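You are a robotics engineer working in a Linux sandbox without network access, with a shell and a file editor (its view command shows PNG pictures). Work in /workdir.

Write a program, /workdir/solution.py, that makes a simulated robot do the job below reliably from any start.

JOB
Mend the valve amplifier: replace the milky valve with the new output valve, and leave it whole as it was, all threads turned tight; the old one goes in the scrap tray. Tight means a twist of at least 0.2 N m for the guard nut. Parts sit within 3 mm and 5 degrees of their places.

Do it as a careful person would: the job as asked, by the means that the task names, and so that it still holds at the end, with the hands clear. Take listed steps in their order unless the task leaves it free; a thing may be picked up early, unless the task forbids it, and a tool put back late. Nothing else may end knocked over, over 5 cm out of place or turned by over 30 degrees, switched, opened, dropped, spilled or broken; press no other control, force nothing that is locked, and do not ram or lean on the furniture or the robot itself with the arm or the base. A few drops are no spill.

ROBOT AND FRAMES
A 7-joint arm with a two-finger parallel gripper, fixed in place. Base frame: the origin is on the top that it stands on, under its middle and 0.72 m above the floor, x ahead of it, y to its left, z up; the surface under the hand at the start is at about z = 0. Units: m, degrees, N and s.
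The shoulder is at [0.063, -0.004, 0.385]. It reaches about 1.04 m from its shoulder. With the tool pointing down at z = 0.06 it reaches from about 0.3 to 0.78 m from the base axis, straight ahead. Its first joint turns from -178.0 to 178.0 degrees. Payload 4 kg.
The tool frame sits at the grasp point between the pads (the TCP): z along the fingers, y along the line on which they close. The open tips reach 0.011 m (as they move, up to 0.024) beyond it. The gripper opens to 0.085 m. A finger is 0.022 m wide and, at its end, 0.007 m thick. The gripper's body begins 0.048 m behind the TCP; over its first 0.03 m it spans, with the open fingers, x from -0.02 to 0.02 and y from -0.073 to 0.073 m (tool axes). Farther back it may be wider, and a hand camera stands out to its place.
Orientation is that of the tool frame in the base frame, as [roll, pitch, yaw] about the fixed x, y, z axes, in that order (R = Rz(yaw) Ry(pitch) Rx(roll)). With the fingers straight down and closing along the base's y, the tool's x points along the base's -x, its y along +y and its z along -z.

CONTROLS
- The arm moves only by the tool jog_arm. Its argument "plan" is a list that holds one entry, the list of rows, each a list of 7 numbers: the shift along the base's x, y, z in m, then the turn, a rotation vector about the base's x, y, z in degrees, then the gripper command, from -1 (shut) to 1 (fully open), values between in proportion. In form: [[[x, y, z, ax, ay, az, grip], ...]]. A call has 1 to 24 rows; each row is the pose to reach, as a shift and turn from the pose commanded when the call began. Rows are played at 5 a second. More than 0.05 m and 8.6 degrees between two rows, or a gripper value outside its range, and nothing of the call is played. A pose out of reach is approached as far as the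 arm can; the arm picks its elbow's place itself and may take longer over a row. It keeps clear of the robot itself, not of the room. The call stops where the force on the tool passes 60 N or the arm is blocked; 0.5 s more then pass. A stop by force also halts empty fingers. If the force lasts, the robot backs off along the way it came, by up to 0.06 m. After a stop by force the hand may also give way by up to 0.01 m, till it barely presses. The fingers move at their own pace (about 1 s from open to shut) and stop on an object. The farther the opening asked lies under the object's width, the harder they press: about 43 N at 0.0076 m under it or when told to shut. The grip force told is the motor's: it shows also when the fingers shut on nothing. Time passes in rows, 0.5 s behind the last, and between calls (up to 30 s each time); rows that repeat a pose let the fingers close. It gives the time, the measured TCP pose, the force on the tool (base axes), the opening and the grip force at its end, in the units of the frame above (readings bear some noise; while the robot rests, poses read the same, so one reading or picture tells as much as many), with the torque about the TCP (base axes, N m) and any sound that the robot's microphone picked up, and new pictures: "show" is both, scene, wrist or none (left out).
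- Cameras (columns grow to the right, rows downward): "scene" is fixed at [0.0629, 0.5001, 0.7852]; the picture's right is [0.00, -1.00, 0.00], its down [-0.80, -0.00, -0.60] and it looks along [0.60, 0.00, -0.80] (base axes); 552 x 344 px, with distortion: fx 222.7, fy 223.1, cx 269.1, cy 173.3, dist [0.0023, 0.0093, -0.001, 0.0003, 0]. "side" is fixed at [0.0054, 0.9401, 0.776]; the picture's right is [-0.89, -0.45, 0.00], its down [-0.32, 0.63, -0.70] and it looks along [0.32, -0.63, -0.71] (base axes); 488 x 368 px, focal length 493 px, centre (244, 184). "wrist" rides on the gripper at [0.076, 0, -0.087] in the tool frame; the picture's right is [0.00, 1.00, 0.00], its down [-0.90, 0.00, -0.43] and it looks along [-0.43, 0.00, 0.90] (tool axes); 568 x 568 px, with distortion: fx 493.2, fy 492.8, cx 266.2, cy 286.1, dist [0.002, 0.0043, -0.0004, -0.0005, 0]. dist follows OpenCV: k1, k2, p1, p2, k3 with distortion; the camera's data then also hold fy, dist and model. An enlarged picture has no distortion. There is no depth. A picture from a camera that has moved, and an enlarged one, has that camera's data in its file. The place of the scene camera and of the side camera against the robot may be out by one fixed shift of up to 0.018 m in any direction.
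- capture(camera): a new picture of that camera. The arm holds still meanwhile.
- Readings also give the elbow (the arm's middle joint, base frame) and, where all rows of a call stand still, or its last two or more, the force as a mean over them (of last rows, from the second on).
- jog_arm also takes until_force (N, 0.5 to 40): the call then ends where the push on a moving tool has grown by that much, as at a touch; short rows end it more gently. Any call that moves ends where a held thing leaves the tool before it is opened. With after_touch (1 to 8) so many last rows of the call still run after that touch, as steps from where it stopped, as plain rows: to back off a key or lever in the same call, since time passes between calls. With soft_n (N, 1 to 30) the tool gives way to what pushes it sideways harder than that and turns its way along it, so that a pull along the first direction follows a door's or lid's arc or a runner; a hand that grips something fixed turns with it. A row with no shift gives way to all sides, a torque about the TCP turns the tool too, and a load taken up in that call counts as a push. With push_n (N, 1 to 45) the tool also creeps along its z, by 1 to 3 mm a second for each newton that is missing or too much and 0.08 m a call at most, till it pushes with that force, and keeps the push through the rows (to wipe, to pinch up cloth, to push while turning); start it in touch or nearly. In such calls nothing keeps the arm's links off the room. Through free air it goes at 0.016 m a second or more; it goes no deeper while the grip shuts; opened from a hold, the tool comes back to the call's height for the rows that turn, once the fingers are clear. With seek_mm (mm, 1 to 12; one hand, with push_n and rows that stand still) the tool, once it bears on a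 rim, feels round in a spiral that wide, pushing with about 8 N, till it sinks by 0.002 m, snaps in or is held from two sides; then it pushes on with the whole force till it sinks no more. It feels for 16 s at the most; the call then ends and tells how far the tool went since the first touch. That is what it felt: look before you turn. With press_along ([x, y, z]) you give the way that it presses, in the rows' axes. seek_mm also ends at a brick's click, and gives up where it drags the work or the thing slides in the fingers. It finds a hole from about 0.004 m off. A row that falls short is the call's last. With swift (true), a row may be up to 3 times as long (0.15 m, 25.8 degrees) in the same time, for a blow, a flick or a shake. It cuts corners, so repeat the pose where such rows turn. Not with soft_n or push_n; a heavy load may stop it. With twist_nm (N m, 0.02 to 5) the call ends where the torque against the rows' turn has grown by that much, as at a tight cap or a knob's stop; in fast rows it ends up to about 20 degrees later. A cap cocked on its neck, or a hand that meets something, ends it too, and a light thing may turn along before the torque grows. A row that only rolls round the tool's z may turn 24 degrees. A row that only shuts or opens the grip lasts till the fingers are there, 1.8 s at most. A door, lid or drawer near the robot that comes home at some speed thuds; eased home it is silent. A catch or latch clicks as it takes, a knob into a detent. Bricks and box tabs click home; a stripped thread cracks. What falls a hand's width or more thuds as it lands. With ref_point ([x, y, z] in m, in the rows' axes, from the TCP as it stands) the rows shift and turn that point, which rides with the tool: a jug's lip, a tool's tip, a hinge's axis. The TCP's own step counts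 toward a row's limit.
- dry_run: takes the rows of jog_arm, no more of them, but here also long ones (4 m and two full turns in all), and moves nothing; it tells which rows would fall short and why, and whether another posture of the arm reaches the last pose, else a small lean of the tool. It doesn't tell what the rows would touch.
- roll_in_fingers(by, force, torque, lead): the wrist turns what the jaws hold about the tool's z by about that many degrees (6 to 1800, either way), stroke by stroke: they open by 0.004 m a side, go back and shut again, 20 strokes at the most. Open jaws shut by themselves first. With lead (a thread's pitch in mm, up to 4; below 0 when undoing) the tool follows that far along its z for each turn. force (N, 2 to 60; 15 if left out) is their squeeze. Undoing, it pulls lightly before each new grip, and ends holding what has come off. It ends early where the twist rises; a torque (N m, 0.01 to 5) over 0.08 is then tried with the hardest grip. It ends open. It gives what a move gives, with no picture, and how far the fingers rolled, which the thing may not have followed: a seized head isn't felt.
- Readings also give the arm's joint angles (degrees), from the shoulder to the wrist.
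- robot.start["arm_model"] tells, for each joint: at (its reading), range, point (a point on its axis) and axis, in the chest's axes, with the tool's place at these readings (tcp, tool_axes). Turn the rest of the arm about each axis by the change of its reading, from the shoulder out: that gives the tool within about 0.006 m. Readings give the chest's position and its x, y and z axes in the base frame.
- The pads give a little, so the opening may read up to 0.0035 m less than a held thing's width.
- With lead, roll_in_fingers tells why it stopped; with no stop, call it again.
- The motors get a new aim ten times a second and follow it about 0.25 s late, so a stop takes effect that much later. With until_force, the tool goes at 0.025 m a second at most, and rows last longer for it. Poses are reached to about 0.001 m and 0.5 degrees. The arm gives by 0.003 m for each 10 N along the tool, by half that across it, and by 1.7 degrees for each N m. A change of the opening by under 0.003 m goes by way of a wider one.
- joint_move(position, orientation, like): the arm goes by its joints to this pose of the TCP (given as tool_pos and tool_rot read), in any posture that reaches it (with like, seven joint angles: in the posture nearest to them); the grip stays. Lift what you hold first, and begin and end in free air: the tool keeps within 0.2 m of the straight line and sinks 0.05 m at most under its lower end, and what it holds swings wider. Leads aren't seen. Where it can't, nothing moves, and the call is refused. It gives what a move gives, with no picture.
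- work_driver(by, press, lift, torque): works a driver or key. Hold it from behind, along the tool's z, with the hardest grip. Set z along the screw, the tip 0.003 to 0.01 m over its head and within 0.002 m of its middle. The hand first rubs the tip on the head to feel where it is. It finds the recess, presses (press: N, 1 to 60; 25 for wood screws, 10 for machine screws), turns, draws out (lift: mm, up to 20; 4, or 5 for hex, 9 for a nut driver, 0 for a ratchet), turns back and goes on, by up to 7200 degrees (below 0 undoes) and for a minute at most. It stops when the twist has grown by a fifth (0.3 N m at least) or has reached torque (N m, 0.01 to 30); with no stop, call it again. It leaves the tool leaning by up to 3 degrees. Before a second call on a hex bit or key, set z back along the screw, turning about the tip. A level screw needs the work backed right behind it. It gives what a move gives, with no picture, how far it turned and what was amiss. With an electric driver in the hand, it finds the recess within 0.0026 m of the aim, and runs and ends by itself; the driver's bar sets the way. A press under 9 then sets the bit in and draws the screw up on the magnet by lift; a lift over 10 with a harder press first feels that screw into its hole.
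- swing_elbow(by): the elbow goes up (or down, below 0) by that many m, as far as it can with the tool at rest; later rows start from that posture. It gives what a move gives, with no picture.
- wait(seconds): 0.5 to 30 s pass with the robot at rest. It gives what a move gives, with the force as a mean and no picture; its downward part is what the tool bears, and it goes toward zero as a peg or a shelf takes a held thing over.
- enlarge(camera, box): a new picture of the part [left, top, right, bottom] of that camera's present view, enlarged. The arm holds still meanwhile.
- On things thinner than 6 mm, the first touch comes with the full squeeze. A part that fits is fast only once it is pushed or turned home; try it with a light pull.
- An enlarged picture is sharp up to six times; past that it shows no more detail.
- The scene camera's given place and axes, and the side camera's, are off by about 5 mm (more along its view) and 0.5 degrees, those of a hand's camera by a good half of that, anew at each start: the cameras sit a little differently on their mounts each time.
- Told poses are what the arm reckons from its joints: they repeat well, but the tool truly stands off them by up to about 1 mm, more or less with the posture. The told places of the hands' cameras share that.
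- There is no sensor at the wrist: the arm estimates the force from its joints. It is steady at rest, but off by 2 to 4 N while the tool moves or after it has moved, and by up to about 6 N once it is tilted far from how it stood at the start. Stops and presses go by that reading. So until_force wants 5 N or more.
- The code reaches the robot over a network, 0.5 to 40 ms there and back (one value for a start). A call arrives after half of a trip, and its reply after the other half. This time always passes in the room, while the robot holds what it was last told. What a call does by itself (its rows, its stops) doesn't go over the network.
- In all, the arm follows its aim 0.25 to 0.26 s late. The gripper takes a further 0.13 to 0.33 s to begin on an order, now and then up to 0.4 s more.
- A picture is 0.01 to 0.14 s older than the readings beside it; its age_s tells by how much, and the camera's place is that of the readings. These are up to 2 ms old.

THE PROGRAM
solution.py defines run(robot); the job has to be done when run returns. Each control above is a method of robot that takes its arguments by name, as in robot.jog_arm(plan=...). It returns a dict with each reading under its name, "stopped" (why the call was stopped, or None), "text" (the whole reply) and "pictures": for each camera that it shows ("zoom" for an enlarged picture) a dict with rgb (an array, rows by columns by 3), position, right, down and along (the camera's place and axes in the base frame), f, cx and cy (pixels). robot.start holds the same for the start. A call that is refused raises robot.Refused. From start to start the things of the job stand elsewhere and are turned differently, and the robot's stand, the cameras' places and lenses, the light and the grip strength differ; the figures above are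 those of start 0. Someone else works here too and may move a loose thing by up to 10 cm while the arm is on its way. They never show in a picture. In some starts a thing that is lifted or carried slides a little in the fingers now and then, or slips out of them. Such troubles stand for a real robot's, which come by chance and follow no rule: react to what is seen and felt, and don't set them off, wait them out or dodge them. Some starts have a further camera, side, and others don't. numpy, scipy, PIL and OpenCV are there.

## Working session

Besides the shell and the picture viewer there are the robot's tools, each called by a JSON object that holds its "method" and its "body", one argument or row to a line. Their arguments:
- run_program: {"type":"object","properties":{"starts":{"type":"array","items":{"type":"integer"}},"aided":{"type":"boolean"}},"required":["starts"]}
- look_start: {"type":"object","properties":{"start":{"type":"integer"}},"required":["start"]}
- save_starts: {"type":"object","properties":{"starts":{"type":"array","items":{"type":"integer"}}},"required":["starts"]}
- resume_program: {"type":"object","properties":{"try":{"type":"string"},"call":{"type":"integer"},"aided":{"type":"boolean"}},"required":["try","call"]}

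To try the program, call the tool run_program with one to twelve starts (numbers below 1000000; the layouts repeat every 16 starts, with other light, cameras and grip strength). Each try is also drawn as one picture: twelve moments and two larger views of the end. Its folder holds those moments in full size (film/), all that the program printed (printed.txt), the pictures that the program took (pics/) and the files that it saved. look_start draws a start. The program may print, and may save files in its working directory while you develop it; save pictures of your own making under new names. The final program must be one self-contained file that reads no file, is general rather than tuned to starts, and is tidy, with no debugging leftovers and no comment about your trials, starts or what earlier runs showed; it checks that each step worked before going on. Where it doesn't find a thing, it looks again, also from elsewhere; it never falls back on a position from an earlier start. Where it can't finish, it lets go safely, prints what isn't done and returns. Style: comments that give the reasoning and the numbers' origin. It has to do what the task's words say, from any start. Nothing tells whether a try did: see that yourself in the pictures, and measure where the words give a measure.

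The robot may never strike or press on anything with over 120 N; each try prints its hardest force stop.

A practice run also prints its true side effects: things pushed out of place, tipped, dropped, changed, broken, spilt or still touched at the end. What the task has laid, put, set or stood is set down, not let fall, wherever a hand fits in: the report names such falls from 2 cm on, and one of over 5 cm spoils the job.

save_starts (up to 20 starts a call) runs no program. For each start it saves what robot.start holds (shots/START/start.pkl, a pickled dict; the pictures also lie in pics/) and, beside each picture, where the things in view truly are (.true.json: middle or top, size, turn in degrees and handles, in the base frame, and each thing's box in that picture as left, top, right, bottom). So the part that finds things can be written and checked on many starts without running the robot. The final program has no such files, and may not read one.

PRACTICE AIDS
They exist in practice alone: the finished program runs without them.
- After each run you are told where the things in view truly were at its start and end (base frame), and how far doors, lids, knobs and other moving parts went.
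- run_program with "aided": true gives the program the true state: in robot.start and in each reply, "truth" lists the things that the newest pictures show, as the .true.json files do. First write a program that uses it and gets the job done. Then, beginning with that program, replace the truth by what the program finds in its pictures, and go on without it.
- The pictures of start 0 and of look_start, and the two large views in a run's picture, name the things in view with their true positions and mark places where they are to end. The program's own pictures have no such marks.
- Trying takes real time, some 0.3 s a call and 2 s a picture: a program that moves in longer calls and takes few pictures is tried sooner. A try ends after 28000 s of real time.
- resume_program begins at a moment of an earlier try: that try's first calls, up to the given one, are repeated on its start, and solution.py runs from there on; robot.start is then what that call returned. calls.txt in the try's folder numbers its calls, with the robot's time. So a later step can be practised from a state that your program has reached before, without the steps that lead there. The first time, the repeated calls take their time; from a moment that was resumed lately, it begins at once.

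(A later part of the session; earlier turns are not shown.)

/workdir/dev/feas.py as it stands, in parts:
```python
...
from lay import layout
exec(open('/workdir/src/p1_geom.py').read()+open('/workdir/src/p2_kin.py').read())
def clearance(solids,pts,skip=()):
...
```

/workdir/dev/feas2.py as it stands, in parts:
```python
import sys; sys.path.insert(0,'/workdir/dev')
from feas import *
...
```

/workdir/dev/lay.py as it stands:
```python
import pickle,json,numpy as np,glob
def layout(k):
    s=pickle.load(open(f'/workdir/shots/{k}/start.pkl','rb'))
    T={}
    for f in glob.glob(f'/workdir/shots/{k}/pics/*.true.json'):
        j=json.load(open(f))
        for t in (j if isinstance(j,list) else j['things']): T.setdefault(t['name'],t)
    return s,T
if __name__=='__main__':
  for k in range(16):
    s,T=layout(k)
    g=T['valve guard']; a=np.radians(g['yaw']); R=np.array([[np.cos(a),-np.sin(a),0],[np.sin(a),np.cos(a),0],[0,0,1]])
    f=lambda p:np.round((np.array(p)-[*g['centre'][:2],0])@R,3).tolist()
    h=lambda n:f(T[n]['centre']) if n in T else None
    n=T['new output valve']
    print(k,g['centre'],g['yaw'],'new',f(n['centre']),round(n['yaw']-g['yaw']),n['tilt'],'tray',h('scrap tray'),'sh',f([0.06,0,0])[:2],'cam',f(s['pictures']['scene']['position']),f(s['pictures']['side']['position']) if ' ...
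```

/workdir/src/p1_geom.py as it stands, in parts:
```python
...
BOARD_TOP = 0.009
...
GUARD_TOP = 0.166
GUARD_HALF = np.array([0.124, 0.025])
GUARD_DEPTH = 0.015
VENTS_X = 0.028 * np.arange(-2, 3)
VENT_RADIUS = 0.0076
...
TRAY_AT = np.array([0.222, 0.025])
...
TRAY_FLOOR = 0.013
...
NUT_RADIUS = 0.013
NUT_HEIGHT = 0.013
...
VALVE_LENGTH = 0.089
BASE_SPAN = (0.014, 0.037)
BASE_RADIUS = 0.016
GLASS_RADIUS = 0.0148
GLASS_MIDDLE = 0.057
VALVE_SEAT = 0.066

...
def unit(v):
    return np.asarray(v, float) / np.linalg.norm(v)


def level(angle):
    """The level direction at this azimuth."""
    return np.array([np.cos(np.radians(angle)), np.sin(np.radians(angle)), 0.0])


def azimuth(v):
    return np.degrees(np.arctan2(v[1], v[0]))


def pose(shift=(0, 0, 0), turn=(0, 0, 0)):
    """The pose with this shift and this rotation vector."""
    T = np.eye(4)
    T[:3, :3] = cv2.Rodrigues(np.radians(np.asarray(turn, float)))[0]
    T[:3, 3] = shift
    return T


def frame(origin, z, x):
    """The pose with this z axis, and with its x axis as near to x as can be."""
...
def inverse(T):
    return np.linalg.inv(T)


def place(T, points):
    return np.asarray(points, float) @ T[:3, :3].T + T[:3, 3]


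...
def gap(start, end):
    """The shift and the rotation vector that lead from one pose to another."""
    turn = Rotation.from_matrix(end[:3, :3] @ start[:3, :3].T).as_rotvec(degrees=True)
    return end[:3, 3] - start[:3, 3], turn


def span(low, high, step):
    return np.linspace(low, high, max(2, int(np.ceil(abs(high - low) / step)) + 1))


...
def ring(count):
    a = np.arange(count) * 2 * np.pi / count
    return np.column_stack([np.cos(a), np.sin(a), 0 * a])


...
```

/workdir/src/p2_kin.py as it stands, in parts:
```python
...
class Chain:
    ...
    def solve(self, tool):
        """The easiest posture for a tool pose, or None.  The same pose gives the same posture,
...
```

View /tmp/m3.png

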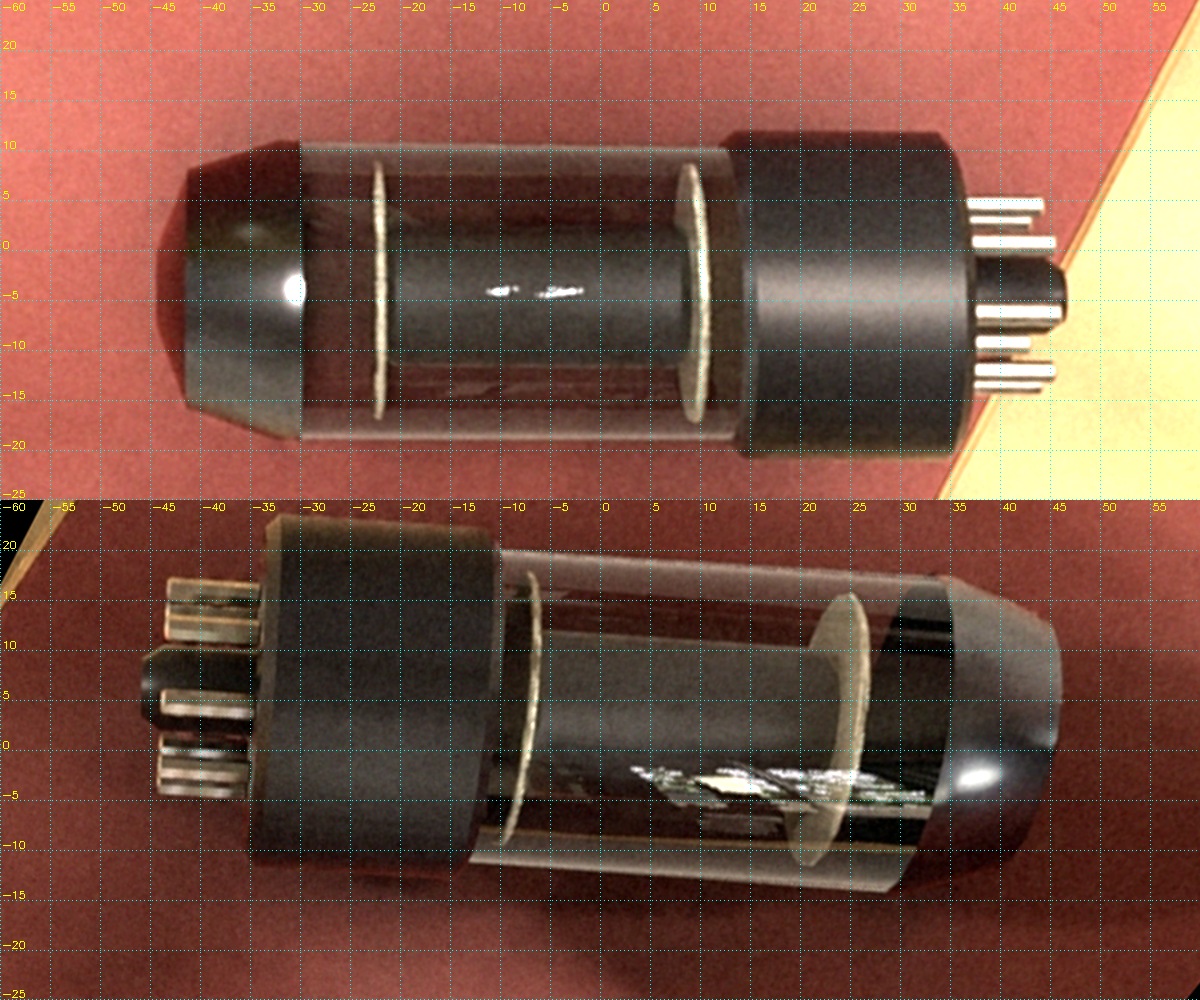

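```bash
cd /workdir; python3 - <<'E'
import re
s=open('src/p1_geom.py').read()
s=s.replace("""BASE_SPAN = (0.014, 0.037)
BASE_RADIUS = 0.016
GLASS_RADIUS = 0.0148
GLASS_MIDDLE = 0.057
""","""BASE_SPAN = (0.012, 0.034)
BASE_RADIUS = 0.0162
GLASS_RADIUS = 0.0146
GLASS_MIDDLE = 0.056
""")
open('src/p1_geom.py','w').write(s)
E
cat > src/p3_vis.py <<'E'
# ---------------------------------------------------------------- pictures

def ramp(values, low, high):
    return np.clip((values - low) / (high - low), 0, 1)


def sample(image, pixels):
    """The image at these pixels (an array of rows by columns by 2), interpolated."""
    pixels = pixels.astype(np.float32)
    return cv2.remap(image, pixels[..., 0], pixels[..., 1], cv2.INTER_LINEAR,
                     borderMode=cv2.BORDER_REPLICATE)


class View:
    """A picture, its camera, and which of its pixels show the scene rather than the hand."""

    def __init__(self, picture, mount=np.eye(4)):
        self.rgb = picture["rgb"].astype(np.float32)
        self.camera = frame(picture["position"], picture["along"], picture["right"]) @ mount
        self.focal = np.array([picture["f"], picture.get("fy", picture["f"])])
        self.centre = np.array([picture["cx"], picture["cy"]])
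        self.dist = np.array(picture.get("dist", np.zeros(5)))
        self.clear = np.zeros(self.rgb.shape[:2], np.uint8)
        self.clear[2:-2, 2:-2] = 1

    def project(self, local):
        """The pixels of points given in the camera's own frame."""
        xy = np.clip(local[..., :2] / np.maximum(local[..., 2:], 1e-3), -3, 3)
        k1, k2, p1, p2, k3 = self.dist
        r2 = (xy ** 2).sum(-1, keepdims=True)
        gain = 1 + r2 * (k1 + r2 * (k2 + r2 * k3)) + 2 * (xy @ [p2, p1])[..., None]
        return (xy * gain + r2 * [p2, p1]) * self.focal + self.centre

    def pixels(self, points):
        return self.project(place(inverse(self.camera), points))

    def scale(self, point):
        """Pixels to the metre at this point."""
        return self.focal[0] / max(place(inverse(self.camera), point)[2], 0.03)

    def hide(self, points):
        """Leave out the part of the picture that these points span."""
        local = place(inverse(self.camera), points)
        pixels = self.project(local[local[:, 2] > 0.03])
        if len(pixels) > 2:
            cv2.fillConvexPoly(self.clear, cv2.convexHull(np.round(pixels).astype(np.int32)), 0)

    def lookup(self, image, pixels):
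        """The image's values at these pixels, and whether they show the scene."""
        height, width = self.clear.shape
        columns = np.clip(np.round(pixels[..., 0]), 0, width - 1).astype(int)
        rows = np.clip(np.round(pixels[..., 1]), 0, height - 1).astype(int)
        return image[rows, columns], self.clear[rows, columns] > 0

    def colours(self):
        """Soft maps of yellow and red.  Ratios of channels don't change with light and shade:
        log green/blue is over 1 on guard and tray, 0.4 on the table and 0 on the board;
        log red/green is 0.8 on the board and under 0.4 on the others."""
        r, g, b = np.log(cv2.GaussianBlur(self.rgb, (0, 0), 0.7) + 4).transpose(2, 0, 1)
        return ramp(g - b, 0.55, 0.85), ramp(r - g, 0.35, 0.6) * ramp(g - b, 0.45, 0.25)

    def light(self):
        """Log of the red channel, in which black parts stand out from board and table alike."""
        return np.log(cv2.GaussianBlur(self.rgb[..., 0], (0, 0), 0.7) + 8)

    def yellowness(self):
        """A map whose edges are those of the guard, whatever the light on it."""
        _, g, b = cv2.GaussianBlur(self.rgb, (0, 0), 0.7).transpose(2, 0, 1)
        return 2 * (g - b) / (g + b + 40)


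# ---------------------------------------------------------------- finding things roughly

def patch(xs, ys, z, step):
    x, y = np.meshgrid(span(*xs, step), span(*ys, step))
    return np.column_stack([x.ravel(), y.ravel(), np.full(x.size, z)])


def best_place(view, pattern, places, yaws):
    """The pose at which a pattern fits the picture best, and its score.

    The pattern is a list of (map, points of the thing, weight).  The score is the weighted sum
    of each map's mean over its points; points that are hidden count against the pose.
    """
    into = inverse(view.camera)
    origins = place(into, places).astype(np.float32)
    best = (-np.inf, None)
    for yaw in yaws:
        turn = into[:3, :3] @ pose(turn=yaw * Z)[:3, :3]
        score = 0
        for image, points, weight in pattern:
            local = origins[:, None] + (points @ turn.T).astype(np.float32)
            values, clear = view.lookup(image, view.project(local))
            score = score + weight * np.where(clear, values, 0 if weight > 0 else 0.3).mean(1)
        k = int(np.argmax(score))
        if score[k] > best[0]:
            best = (score[k], pose(places[k], yaw * Z))
    return best


def spots(view, mask, z, step):
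    """The places at height z that the marked pixels show, thinned out to one in each cell."""
    rows, columns = np.nonzero(mask & (view.clear > 0))
    rays = np.column_stack([(np.column_stack([columns, rows]) - view.centre) / view.focal,
                            np.ones(len(rows))]) @ view.camera[:3, :3].T
    rays, eye = rays[rays[:, 2] < -0.1], view.camera[:3, 3]
    points = eye + rays * ((z - eye[2]) / rays[:, 2:])
    points = points[np.hypot(*points[:, :2].T) < 1.0]
    cells = np.unique(np.round(points[:, :2] / step), axis=0) * step
    return np.column_stack([cells, np.full(len(cells), z)])


def search(view, pattern, places, step, yaws):
    """best_place over the given places, then again more finely about the best of them."""
    if len(places) == 0:
        return -np.inf, None
    _, T = best_place(view, pattern, places, yaws)
    near = T[:3, 3] + patch((-step, step), (-step, step), 0, step / 4)
    turns = np.linspace(-1, 1, 9) * (yaws[1] - yaws[0]) if len(yaws) > 1 else np.zeros(1)
    return best_place(view, pattern, near, azimuth(T[:3, 0]) + turns)


def spot_amplifier(view):
    """The amplifier's frame from the colours of guard, tray and board, or None."""
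    yellow, red = view.colours()
    guard = patch((-0.085, 0.085), (-0.018, 0.018), GUARD_TOP, 0.04)
    pattern = [
        (yellow, guard, 1),
        (yellow, guard * [1, 1.9, 1], -0.5),
        (yellow, patch((-0.025, 0.025), (-0.04, 0.04), TRAY_FLOOR, 0.03) + [*TRAY_AT, 0], 0.5),
        (red, patch((-0.27, 0.27), (-0.098, -0.08), BOARD_TOP, 0.06), 0.5),
        (red, patch((-0.275, -0.16), (-0.09, 0.14), BOARD_TOP, 0.06), 0.5),
        (red, np.vstack([patch((-0.27, 0.27), (-0.135, -0.13), 0, 0.1),
                         patch((-0.32, -0.31), (-0.09, 0.14), 0, 0.08)]), -0.5)]
    places = spots(view, yellow > 0.5, GUARD_TOP, 0.01) * [1, 1, 0]
    score, amp = search(view, pattern, places, 0.01, np.arange(0, 360, 6))
    view.score = score
    return amp if score > 1.2 else None


# ---------------------------------------------------------------- fitting outlines

def prism_outline(eye, points, normals, depth):
    """The outline of a plate whose top face has these rim points and outward normals: where a
    wall faces the eye it is the wall's lower edge.  Gives points, tangents and the way out."""
    lower = np.einsum("ij,ij->i", normals, eye - points) > 0
    return (points - np.outer(lower * depth, Z), np.cross(Z, normals),
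            normals + np.outer(1 - 2 * lower, Z))


def guard_outline(eye):
    """The guard's sides, ends and vents; its frame lies in the middle of its top face."""
    (x, y), sheet = GUARD_HALF, 0.002
    along, across = span(-x + 0.004, x - 0.004, 0.004), span(-y + 0.005, y - 0.005, 0.002)
    rims = [(v * X + VENT_RADIUS * ring(24), -ring(24), sheet) for v in VENTS_X]
    for s in (1, -1):
        rims.append((np.outer(along, X) + s * y * Y, np.tile(s * Y, (len(along), 1)), GUARD_DEPTH))
        rims.append((np.outer(across, Y) + s * x * X, np.tile(s * X, (len(across), 1)), sheet))
    return [np.vstack(part) for part in zip(*[prism_outline(eye, *rim) for rim in rims])]


def lathe_outline(eye, profile):
    """The outline of a convex turned part, given as (radius, z) from its foot to its top."""
    profile = np.array(profile)
    faces = np.vstack([(0, -1), [unit(d[::-1] * [1, -1]) for d in np.diff(profile, axis=0)], (0, 1)])
    around, parts = ring(72), []
    for k, (radius, z) in enumerate(profile):  # a corner shows where just one of its faces does
        points = radius * around + z * Z
        below, above = [n * around + m * Z for n, m in faces[k:k + 2]]
        facing = [np.einsum("ij,ij->i", n, eye - points) > 0 for n in (below, above)]
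        keep = facing[0] != facing[1]
        parts.append((points[keep], np.cross(Z, around[keep]), (below + above)[keep]))
    for (n, m), low, high in zip(faces[1:], profile, profile[1:]):  # where sight grazes a face
        cosine = (low[0] - m / n * (eye[2] - low[1])) / max(np.hypot(*eye[:2]), 1e-6)
        if abs(cosine) < 1:
            for side in (1, -1):
                out = level(azimuth(eye) + side * np.degrees(np.arccos(cosine)))
                a, b = low[0] * out + low[1] * Z, high[0] * out + high[1] * Z
                t = span(0.1, 0.9, 0.001 / np.linalg.norm(b - a))[:, None]
                parts.append((a + t * (b - a), unit(b - a) + 0 * t, n * out + m * Z + 0 * t))
    return [np.vstack(part) for part in zip(*parts)]


def nut_outline(eye):
    return lathe_outline(eye, [(NUT_RADIUS, -NUT_HEIGHT), (NUT_RADIUS, 0)])


def valve_outline(eye):
    """The black base and the dome; the clear glass between them shows too little."""
    low, high = BASE_SPAN
    base = lathe_outline(eye, [(BASE_RADIUS - 0.001, low), (BASE_RADIUS, low + 0.001),
                               (BASE_RADIUS, high - 0.001)])
    dome = lathe_outline(eye, [(GLASS_RADIUS, 0.076), (GLASS_RADIUS, 0.078), (0.012, 0.087),
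                               (0.004, VALVE_LENGTH)])
    return [np.vstack([b[base[0][:, 2] < high - 0.002], d[dome[0][:, 2] > 0.0761]])
            for b, d in zip(base, dome)]


def find_edges(view, image, pixels, normals, reach):
    """How far along each normal the image rises most steeply, whether it does so clearly,
    and whether that stretch is in plain view."""
    steps = np.arange(-reach - 2, reach + 2.1, 0.5)
    lines = pixels[:, None] + normals[:, None] * steps[:, None]
    slope = 2 * gaussian_filter1d(sample(image, lines), 1.6, axis=1, order=1)
    peak = 4 + np.argmax((slope * np.exp(-0.5 * (steps / reach) ** 2))[:, 4:-4], axis=1)
    before, at, after = [slope[np.arange(len(peak)), peak + k] for k in (-1, 0, 1)]
    fine = np.clip(0.5 * (before - after) / np.minimum(before - 2 * at + after, -1e-6), -1, 1)
    clear = view.lookup(image, lines[:, [4, len(steps) // 2, -5]])[1].all(1)
    return steps[peak] + 0.5 * fine, clear & (at > 0.03), clear


def fit(views, images, outline, guess, spread, reaches, mount_spread=(0,) * 6):
    """Fit a thing's outline to the edges in some pictures.

    The images are brighter outside the thing than in it.  spread tells how far the guess may be
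    off, as shifts and turns in the thing's own axes (0 holds one fixed); mount_spread tells the
    same of the camera's mount.  Edges are sought within each of the reaches (metres) in turn.
    Gives the pose, the correction of the mount, and the share of the outline that was matched.
    """
    spread = np.array([*spread, *mount_spread], float)
    x = np.zeros(12)

    def poses(x):
        x = x * spread
        return guess @ pose(x[:3], x[3:6]), pose(x[6:9], x[9:])

    def seen(view, x):
        thing, mount = poses(x)
        return inverse(view.camera @ mount) @ thing

    for reach in reaches:
        slopes, misses, widths, shown = [], [], [], 0
        for view, image in zip(views, images):
            T = seen(view, x)
            points, tangents, outward = outline(inverse(T)[:3, 3])
            pixels, ahead, out = [view.project(place(T, points + 1e-4 * d))
                                  for d in (0, tangents, outward)]
            normals = (ahead - pixels)[:, ::-1] * [1, -1]
            normals *= np.sign(np.einsum("ij,ij->i", normals, out - pixels))[:, None]
            normals /= np.linalg.norm(normals, axis=1, keepdims=True) + 1e-12
            width = max(2.0, reach * view.scale(guess[:3, 3]))
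            miss, good, clear = find_edges(view, image, pixels, normals, width)
            moved = [view.project(place(seen(view, x + 1e-3 * e), points)) for e in np.eye(12)]
            slopes.append(1e3 * np.einsum("kij,ij->ik", moved - pixels, normals)[good])
            misses.append(miss[good])
            widths.append(np.full(good.sum(), width))
            shown += clear.sum()
        J, misses, widths = np.vstack(slopes), np.concatenate(misses), np.concatenate(widths)
        step = np.zeros(12)
        for share in (1, 0.6, 0.4, 0.3, 0.25, 0.25):  # edges that don't agree count less and less
            left = (misses - J @ step) / (share * widths)
            weights = 1 / (1 + left ** 2) ** 2 / (0.5 * widths) ** 2
            step = np.linalg.solve((J.T * weights) @ J + np.eye(12), (J.T * weights) @ misses - x)
        x = x + step
    return (*poses(x), (np.abs(left) < 2).sum() / max(shown, 30))


E
cat > dev/lib.py <<'E'
import sys,time,glob,pickle,json; sys.path.insert(0,'/workdir/dev')
from lay import layout
exec(''.join(open(f).read() for f in sorted(glob.glob('/workdir/src/p*.py'))))
np.set_printoptions(precision=2,suppress=True,linewidth=200)
def overlay(view,outline,T,mount=np.eye(4),up=2,gain=1.5,crop=30):
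    im=cv2.resize(np.clip(view.rgb[...,::-1]*gain,0,255).astype(np.uint8),None,fx=up,fy=up,interpolation=cv2.INTER_CUBIC)
    if T is None: return im
    M=inverse(view.camera@mount)@T
    px=view.project(place(M,outline(inverse(M)[:3,3])[0]))
    ok=view.lookup(view.clear,px)[1]
    for p,o in zip(px,ok): cv2.circle(im,tuple(np.round(((p+0.5)*up-0.5)*16).astype(int).tolist()),12,(0,255,0) if o else (255,0,255),-1,cv2.LINE_AA,4)
    if crop:
        lo=np.maximum((px.min(0)-crop)*up,0).astype(int); hi=((px.max(0)+crop)*up).astype(int)
        if (hi>lo+10).all() and lo[0]<im.shape[1]-10 and lo[1]<im.shape[0]-10: im=im[lo[1]:hi[1],lo[0]:hi[0]]
    return im
def tile(ims,cols,size,path='/tmp/m.png',labels=None):
    out=np.zeros((size[1]*((len(ims)+cols-1)//cols),size[0]*cols,3),np.uint8)
    for k,im in enumerate(ims):
        s=min(size[0]/im.shape[1],size[1]/im.shape[0]); im=cv2.resize(im,None,fx=s,fy=s,interpolation=cv2.INTER_AREA)[:size[1],:size[0]].copy()
        if labels: cv2.putText(im,str(labels[k]),(2,12),0,0.42,(0,255,255),1)
        y,x=k//cols*size[1],k%cols*size[0]; out[y:y+im.shape[0],x:x+im.shape[1]]=im
    cv2.imwrite(path,out)
def mm(a,b):
    d,r=gap(a,b); return np.r_[d*1000,r]
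E
cat > /tmp/p.py <<'E'
exec(open('/workdir/dev/lib.py').read())
for k in range(16):
    s,T=layout(k); g=T['valve guard']; amp=pose([*g['centre'][:2],0],[0,0,g['yaw']])
    o=f'{k}'
    for n,p in s['pictures'].items():
        t=time.time(); v=View(p); a=spot_amplifier(v)
        o+=f' | {n} {v.score:.2f} {time.time()-t:.1f}s '+(str(np.round(mm(amp,a)[[0,1,5]])) if a is not None else '')
    print(o)
E
python3 /tmp/p.py
```

```text
0 | scene 1.94 0.1s [ 10. -10.  -0.] | wrist 0.58 0.1s  | side 1.97 0.1s [10. 10. -0.]
1 | scene 1.95 0.1s [1. 3. 0.] | wrist 1.82 0.1s [18. 26.  0.] | side 2.08 0.1s [-7. -5. -0.]
2 | scene 2.20 0.1s [ -6. -26.   0.] | wrist 2.02 0.1s [ 2. -3. -2.] | side 1.89 0.1s [ -1. -13.  -0.]
3 | scene 2.21 0.2s [3. 2. 0.] | wrist 2.04 0.2s [8. 4. 0.] | side 2.26 0.2s [ 8. 14. -0.]
4 | scene 2.25 0.2s [ -4. -23.  -0.] | wrist 1.49 0.1s [ 9.  4. -0.] | side 2.26 0.1s [ -4. -26.   2.]
5 | scene 1.67 0.2s [-21.   2.   2.] | wrist 1.37 0.1s [19. 19. -1.] | side 2.20 0.2s [-16.  -3.   2.]
6 | scene 2.16 0.1s [-12.   8.  -0.] | wrist 2.00 0.2s [ -5. -30.   1.] | side 1.60 0.1s [-10. -10.  -2.]
7 | scene 2.01 0.1s [  5. -25.  -0.] | wrist 0.32 0.1s  | side 1.82 0.1s [  0. -20.   1.]
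8 | scene 2.15 0.2s [-1.  7. -2.] | wrist 0.62 0.1s  | side 2.30 0.2s [ -1. -16.   2.]
9 | scene 2.08 0.2s [ 7. -6. -0.] | wrist 1.54 0.1s [29. 27.  2.] | side 1.99 0.1s [-16. -11.  -0.]
10 | scene 1.11 0.1s  | wrist 2.13 0.2s [-8.  8. -0.] | side 2.28 0.1s [-2.  0. -0.]
11 | scene 2.01 0.2s [-11. -14.  -2.] | wrist 1.90 0.1s [ 4.  8. -0.] | side 2.31 0.2s [  2. -17.   2.]
12 | scene 2.06 0.1s [ 3. 22. -3.] | wrist 1.24 0.1s [20. 34. -2.] | side 2.30 0.1s [-2. -8. -0.]
13 | scene 2.01 0.2s [ 9. -8.  0.] | wrist 0.96 0.1s  | side 2.28 0.2s [14. -6. -0.]
14 | scene 2.07 0.2s [-16.   4.  -2.] | wrist 0.29 0.0s  | side 2.27 0.2s [-13. -18.  -2.]
15 | scene 2.17 0.1s [10. -4. -0.] | wrist 1.90 0.1s [-5. -4.  2.] | side 2.31 0.2s [-2. -9.  0.]
```

```bash
cd /workdir; cat > /tmp/p.py <<'E'
exec(open('/workdir/dev/lib.py').read())
ims=[]
for k,n in ((10,'scene'),(5,'scene'),(6,'wrist'),(6,'side')):
    s,T=layout(k); v=View(s['pictures'][n]); y,r=v.colours()
    ims+= [s['pictures'][n]['rgb'][...,::-1], (np.dstack([0*y,y,r])*255).astype(np.uint8)]
tile(ims,4,(380,330))
E
python3 /tmp/p.py
```

```text
(no output)
```

View /tmp/m.png

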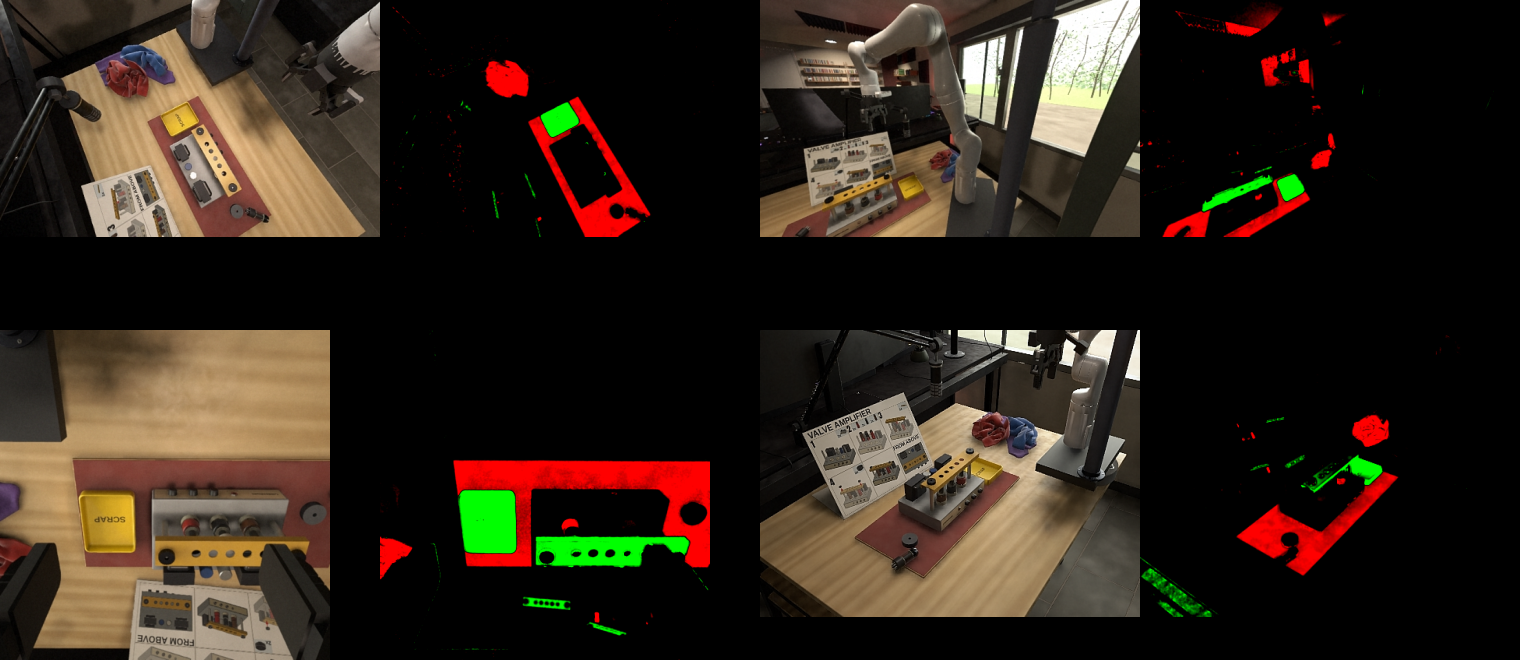

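```bash
cd /workdir; python3 - <<'E'
s=open('src/p3_vis.py').read()
a=s.index('def spot_amplifier'); b=s.index('# ---------------------------------------------------------------- fitting outlines')
s=s[:a]+'''def spot_amplifier(view):
    """A score and the amplifier's frame, from the colours of board, tray and guard."""
    yellow, red = view.colours()
    strips = [((-0.275, 0.275), (-0.098, -0.08)), ((-0.275, -0.16), (-0.095, 0.145))]
    beyond = [((-0.27, 0.27), (-0.125, -0.124)), ((-0.306, -0.305), (-0.09, 0.14)),
              ((0.305, 0.306), (-0.09, 0.14))]
    pattern = [
        (red, np.vstack([patch(*s, BOARD_TOP, 0.06) for s in strips]), 1),
        (red, np.vstack([patch(*s, 0, 0.1) for s in beyond]), -0.7),
        (red, patch((-0.115, 0.115), (-0.04, 0.1), CHASSIS_TOP, 0.08), -0.5),
        (yellow, patch((-0.035, 0.035), (-0.04, 0.04), TRAY_FLOOR, 0.04) + [*TRAY_AT, 0], 0.4),
        (yellow, patch((-0.085, 0.085), (-0.015, 0.015), GUARD_TOP, 0.05), 0.4)]
    reds = spots(view, red > 0.8, 0, 0.02)[:, None] + patch((-0.1, 0.1), (-0.1, 0.1), 0, 0.02)
    places = np.unique(np.round(reds.reshape(-1, 3) / 0.02), axis=0) * 0.02
    return search(view, pattern, places, 0.02, np.arange(0, 360, 8))


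def spot_guard(view, places, yaws):
    """A score and the guard's frame: more yellow than what is round it and seen in its vents."""
    _, g, b = np.log(cv2.GaussianBlur(view.rgb, (0, 0), 0.7) + 4).transpose(2, 0, 1)
    ground = np.median((g - b)[view.clear > 0])
    yellow = ramp(g - b, max(ground, 0.2) + 0.05, max(ground, 0.2) + 0.25)
    (x, y), vents = GUARD_HALF, np.outer(VENTS_X, X)
    pattern = [
        (yellow, np.vstack([patch((-x + 0.005, x - 0.005), (s, s), 0, 0.03)
                            for s in (y - 0.006, 0.006 - y)] + [vents[1:] - 0.014 * X]), 1),
        (yellow, np.vstack([patch((-x, x), (s, s), -GUARD_DEPTH / 2, 0.06)
                            for s in (y + 0.01, -y - 0.01)]), -0.4),
        (yellow, np.array([(s * (x + 0.006), 0, 0) for s in (1, -1)]), -0.2),
        (yellow, vents, -0.4)]
    return search(view, pattern, places, 0.006, yaws)


def spot_nut(view, places):
    """A score and the frame of a nut that lies flat: a dark disc with light all round it."""
    light = view.light()
    middle = -NUT_HEIGHT / 2 * Z
    size = int(0.045 * view.scale(places.mean(0))) | 1
    dark = ramp(cv2.morphologyEx(light, cv2.MORPH_CLOSE, np.ones((size, size))) - light, 0.2, 0.6)
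    pattern = [(dark, middle + 0.7 * NUT_RADIUS * ring(12), 1),
               (dark, middle + 1.5 * NUT_RADIUS * ring(16), -1)]
    return search(view, pattern, places, 0.004, [0])


def spot_valve(view, places):
    """A score and the frame of a valve that lies on its side with its middle at one of the places.

    Its base is black from side to side, while the glass shows a black core only half as wide:
    that tells one end from the other.
    """
    light = view.light()
    size = int(0.05 * view.scale(places.mean(0))) | 1
    dark = ramp(cv2.morphologyEx(light, cv2.MORPH_CLOSE, np.ones((size, size))) - light, 0.15, 0.6)

    def parts(*pieces):
        return np.vstack([patch(xs, ys, 0, step) for xs, ys, step in pieces]) - VALVE_LENGTH / 2 * X

    pattern = [
        (dark, parts(((0.015, 0.031), (-0.012, 0.012), 0.008)), 0.5),
        (dark, parts(((0.042, 0.084), (-0.004, 0.004), 0.011)), 0.3),
        (dark, parts(((0.079, 0.084), (-0.009, 0.009), 0.02)), 0.2),
        (dark, parts(((0.04, 0.072), (-0.013, 0.013), 0.03)), -0.15),
        (dark, parts(((0.004, 0.008), (-0.013, 0.013), 0.03)), -0.15),
        (dark, parts(*[((0.01, 0.09), (s, s), 0.02) for s in (0.022, -0.022)],
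                     *[((s, s), (-0.01, 0.01), 0.02) for s in (-0.006, 0.095)]), -0.7)]
    score, T = search(view, pattern, places, 0.005, np.arange(0, 360, 10))
    return score, frame(T[:3, 3] - VALVE_LENGTH / 2 * T[:3, 0], T[:3, 0], -Z)


'''+s[b:]
s=s.replace("return ramp(g - b, 0.55, 0.85), ramp","return ramp(g - b, 0.5, 0.75), ramp")
open('src/p3_vis.py','w').write(s)
E
cat > /tmp/p.py <<'E'
exec(open('/workdir/dev/lib.py').read())
for k in range(16):
    s,T=layout(k); g=T['valve guard']; amp=pose([*g['centre'][:2],0],[0,0,g['yaw']])
    o=f'{k}'
    for n,p in s['pictures'].items():
        t=time.time(); v=View(p); sc,a=spot_amplifier(v)
        o+=f' | {n} {sc:.2f} {time.time()-t:.1f}s '+(str(np.round(mm(amp,a)[[0,1,5]])) if a is not None else '')
    print(o)
amp=pose([0.29,0.39,0],[0,0,-90]); ims=[]
for n in ('003_start0/top','005_start0/nonuts','005_start0/guard0','005_start0/nut0'):
    v=View(pickle.load(open(f'runs/{n}.pkl','rb'))); G0=amp@pose(GUARD_TOP*Z)
    sc,G=spot_guard(v,place(G0,patch((-.04,.04),(-.04,.04),0,0.006)),np.arange(-102,-77,3))
    G2,_,share=fit([v],[-v.yellowness()],guard_outline,G,(.005,.005,.003,0,0,2),(0.005,0.002,0.001))
    print(n,sc,mm(G0,G),mm(G0,G2),share); ims.append(overlay(v,guard_outline,G2))
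for n in ('003_start0/new','007_start0/n0','007_start0/n1','007_start0/n0'):
    v=View(pickle.load(open(f'runs/{n}.pkl','rb'))); t=time.time()
    sc,V=spot_valve(v,place(amp,patch((-.34,-.15),(-.15,.16),0.025,0.005)))
    V2,_,share=fit([v],[v.light()],valve_outline,V,(0,.005,.005,5,0,0),(0.004,0.002,0.001))
    print(n,sc,mm(V,V2),share,place(V2,Z*0.0445)*1000,time.time()-t); ims.append(overlay(v,valve_outline,V2,up=3))
tile(ims,3,(520,400))
E
python3 /tmp/p.py
```

```text
0 | scene 1.68 0.6s [10. -5.  0.] | wrist 0.45 0.3s [235. -25.   0.] | side 1.60 0.5s [10. -5. -2.]
1 | scene 1.42 0.6s [ 3. -2.  1.] | wrist 1.21 0.5s [-2. -7.  1.] | side 1.58 0.7s [-12. -17.  -1.]
2 | scene 1.64 0.6s [  4. -26.   1.] | wrist 1.25 0.4s [-1. -6. -1.] | side 1.57 0.6s [ 4. -6. -1.]
3 | scene 1.59 0.6s [  3. -11.   1.] | wrist 1.28 0.4s [8. 4. 1.] | side 1.56 0.4s [8. 9. 1.]
4 | scene 1.68 0.5s [  9. -21.   1.] | wrist 0.98 0.4s [9. 4. 1.] | side 1.69 0.6s [  4. -26.   3.]
5 | scene 1.11 0.6s [-11.   4.   1.] | wrist 0.83 0.4s [ 9. -1. -1.] | side 1.74 0.7s [-16.  -1.  -1.]
6 | scene 1.71 0.5s [-15.   5.   0.] | wrist 1.37 0.4s [-10.   5.   0.] | side 1.26 0.5s [  0. -15.   0.]
7 | scene 1.70 0.7s [  5. -25.   0.] | wrist 0.34 0.2s [ 215. -175.   -2.] | side 1.42 0.6s [  0. -20.   0.]
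8 | scene 1.72 0.6s [9. 4. 1.] | wrist 0.46 0.4s [254. -66.  -1.] | side 1.71 0.7s [  4. -16.  -1.]
9 | scene 1.65 0.6s [19. -6.  1.] | wrist 1.05 0.5s [ 9.  9. -1.] | side 1.55 0.6s [ -6. -11.   1.]
10 | scene 1.22 0.5s [-15.   0.   0.] | wrist 1.48 0.4s [-5.  5.  0.] | side 1.65 0.6s [-5.  0.  0.]
11 | scene 1.51 0.6s [ -1. -12.  -1.] | wrist 1.28 0.4s [9. 3. 1.] | side 1.71 0.7s [ 14. -12.   1.]
12 | scene 1.71 0.8s [8. 9. 1.] | wrist 0.86 0.3s [-7.  4. -1.] | side 1.73 0.9s [ -2. -11.   1.]
13 | scene 1.40 0.7s [ 9. -6.  1.] | wrist 0.60 0.4s [ 49. -31. 179.] | side 1.63 0.5s [14. -6.  1.]
14 | scene 1.67 0.5s [-6. -1.  1.] | wrist 0.32 0.2s [-11.  -1.  -1.] | side 1.65 0.7s [-6. -6. -1.]
15 | scene 1.66 0.7s [18. -7. -1.] | wrist 1.41 0.4s [ -7. -12.   1.] | side 1.74 0.7s [  3. -17.  -1.]
003_start0/top 0.49192736 [ 5.71 28.57  0.    0.    0.    0.  ] [ 1.7  29.17  4.52  0.    0.    0.36] 0.5105633802816901
005_start0/nonuts 0.8333333 [ 3.  3.  0.  0.  0. -3.] [1.89 1.3  2.83 0.   0.   0.19] 0.647887323943662
005_start0/guard0 0.4 [ -1.5  -22.86   0.     0.     0.    -3.  ] [  0.33 -29.47   4.01   0.     0.     0.39] 0.9069767441860465
005_start0/nut0 0.45576766 [ -1.5  -25.57   0.     0.     0.     5.25] [  0.31 -27.31   2.29   0.     0.     0.49] 0.4187192118226601
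003_start0/new 0.88370925 [ 2.48 -2.15  0.    0.    0.   -2.54] 0.7631578947368421 [384.5  638.09  25.  ] 0.46665358543395996
007_start0/n0 0.50498825 [7.39 3.22 0.   0.   0.   0.86] 0.22627737226277372 [458.52 730.26  25.  ] 0.44527339935302734
007_start0/n1 0.5159306 [-2.16  1.1   0.    0.    0.    2.24] 0.152 [342.07 642.19  25.  ] 0.4504823684692383
007_start0/n0 0.50498825 [7.39 3.22 0.   0.   0.   0.86] 0.22627737226277372 [458.52 730.26  25.  ] 0.45880794525146484
```

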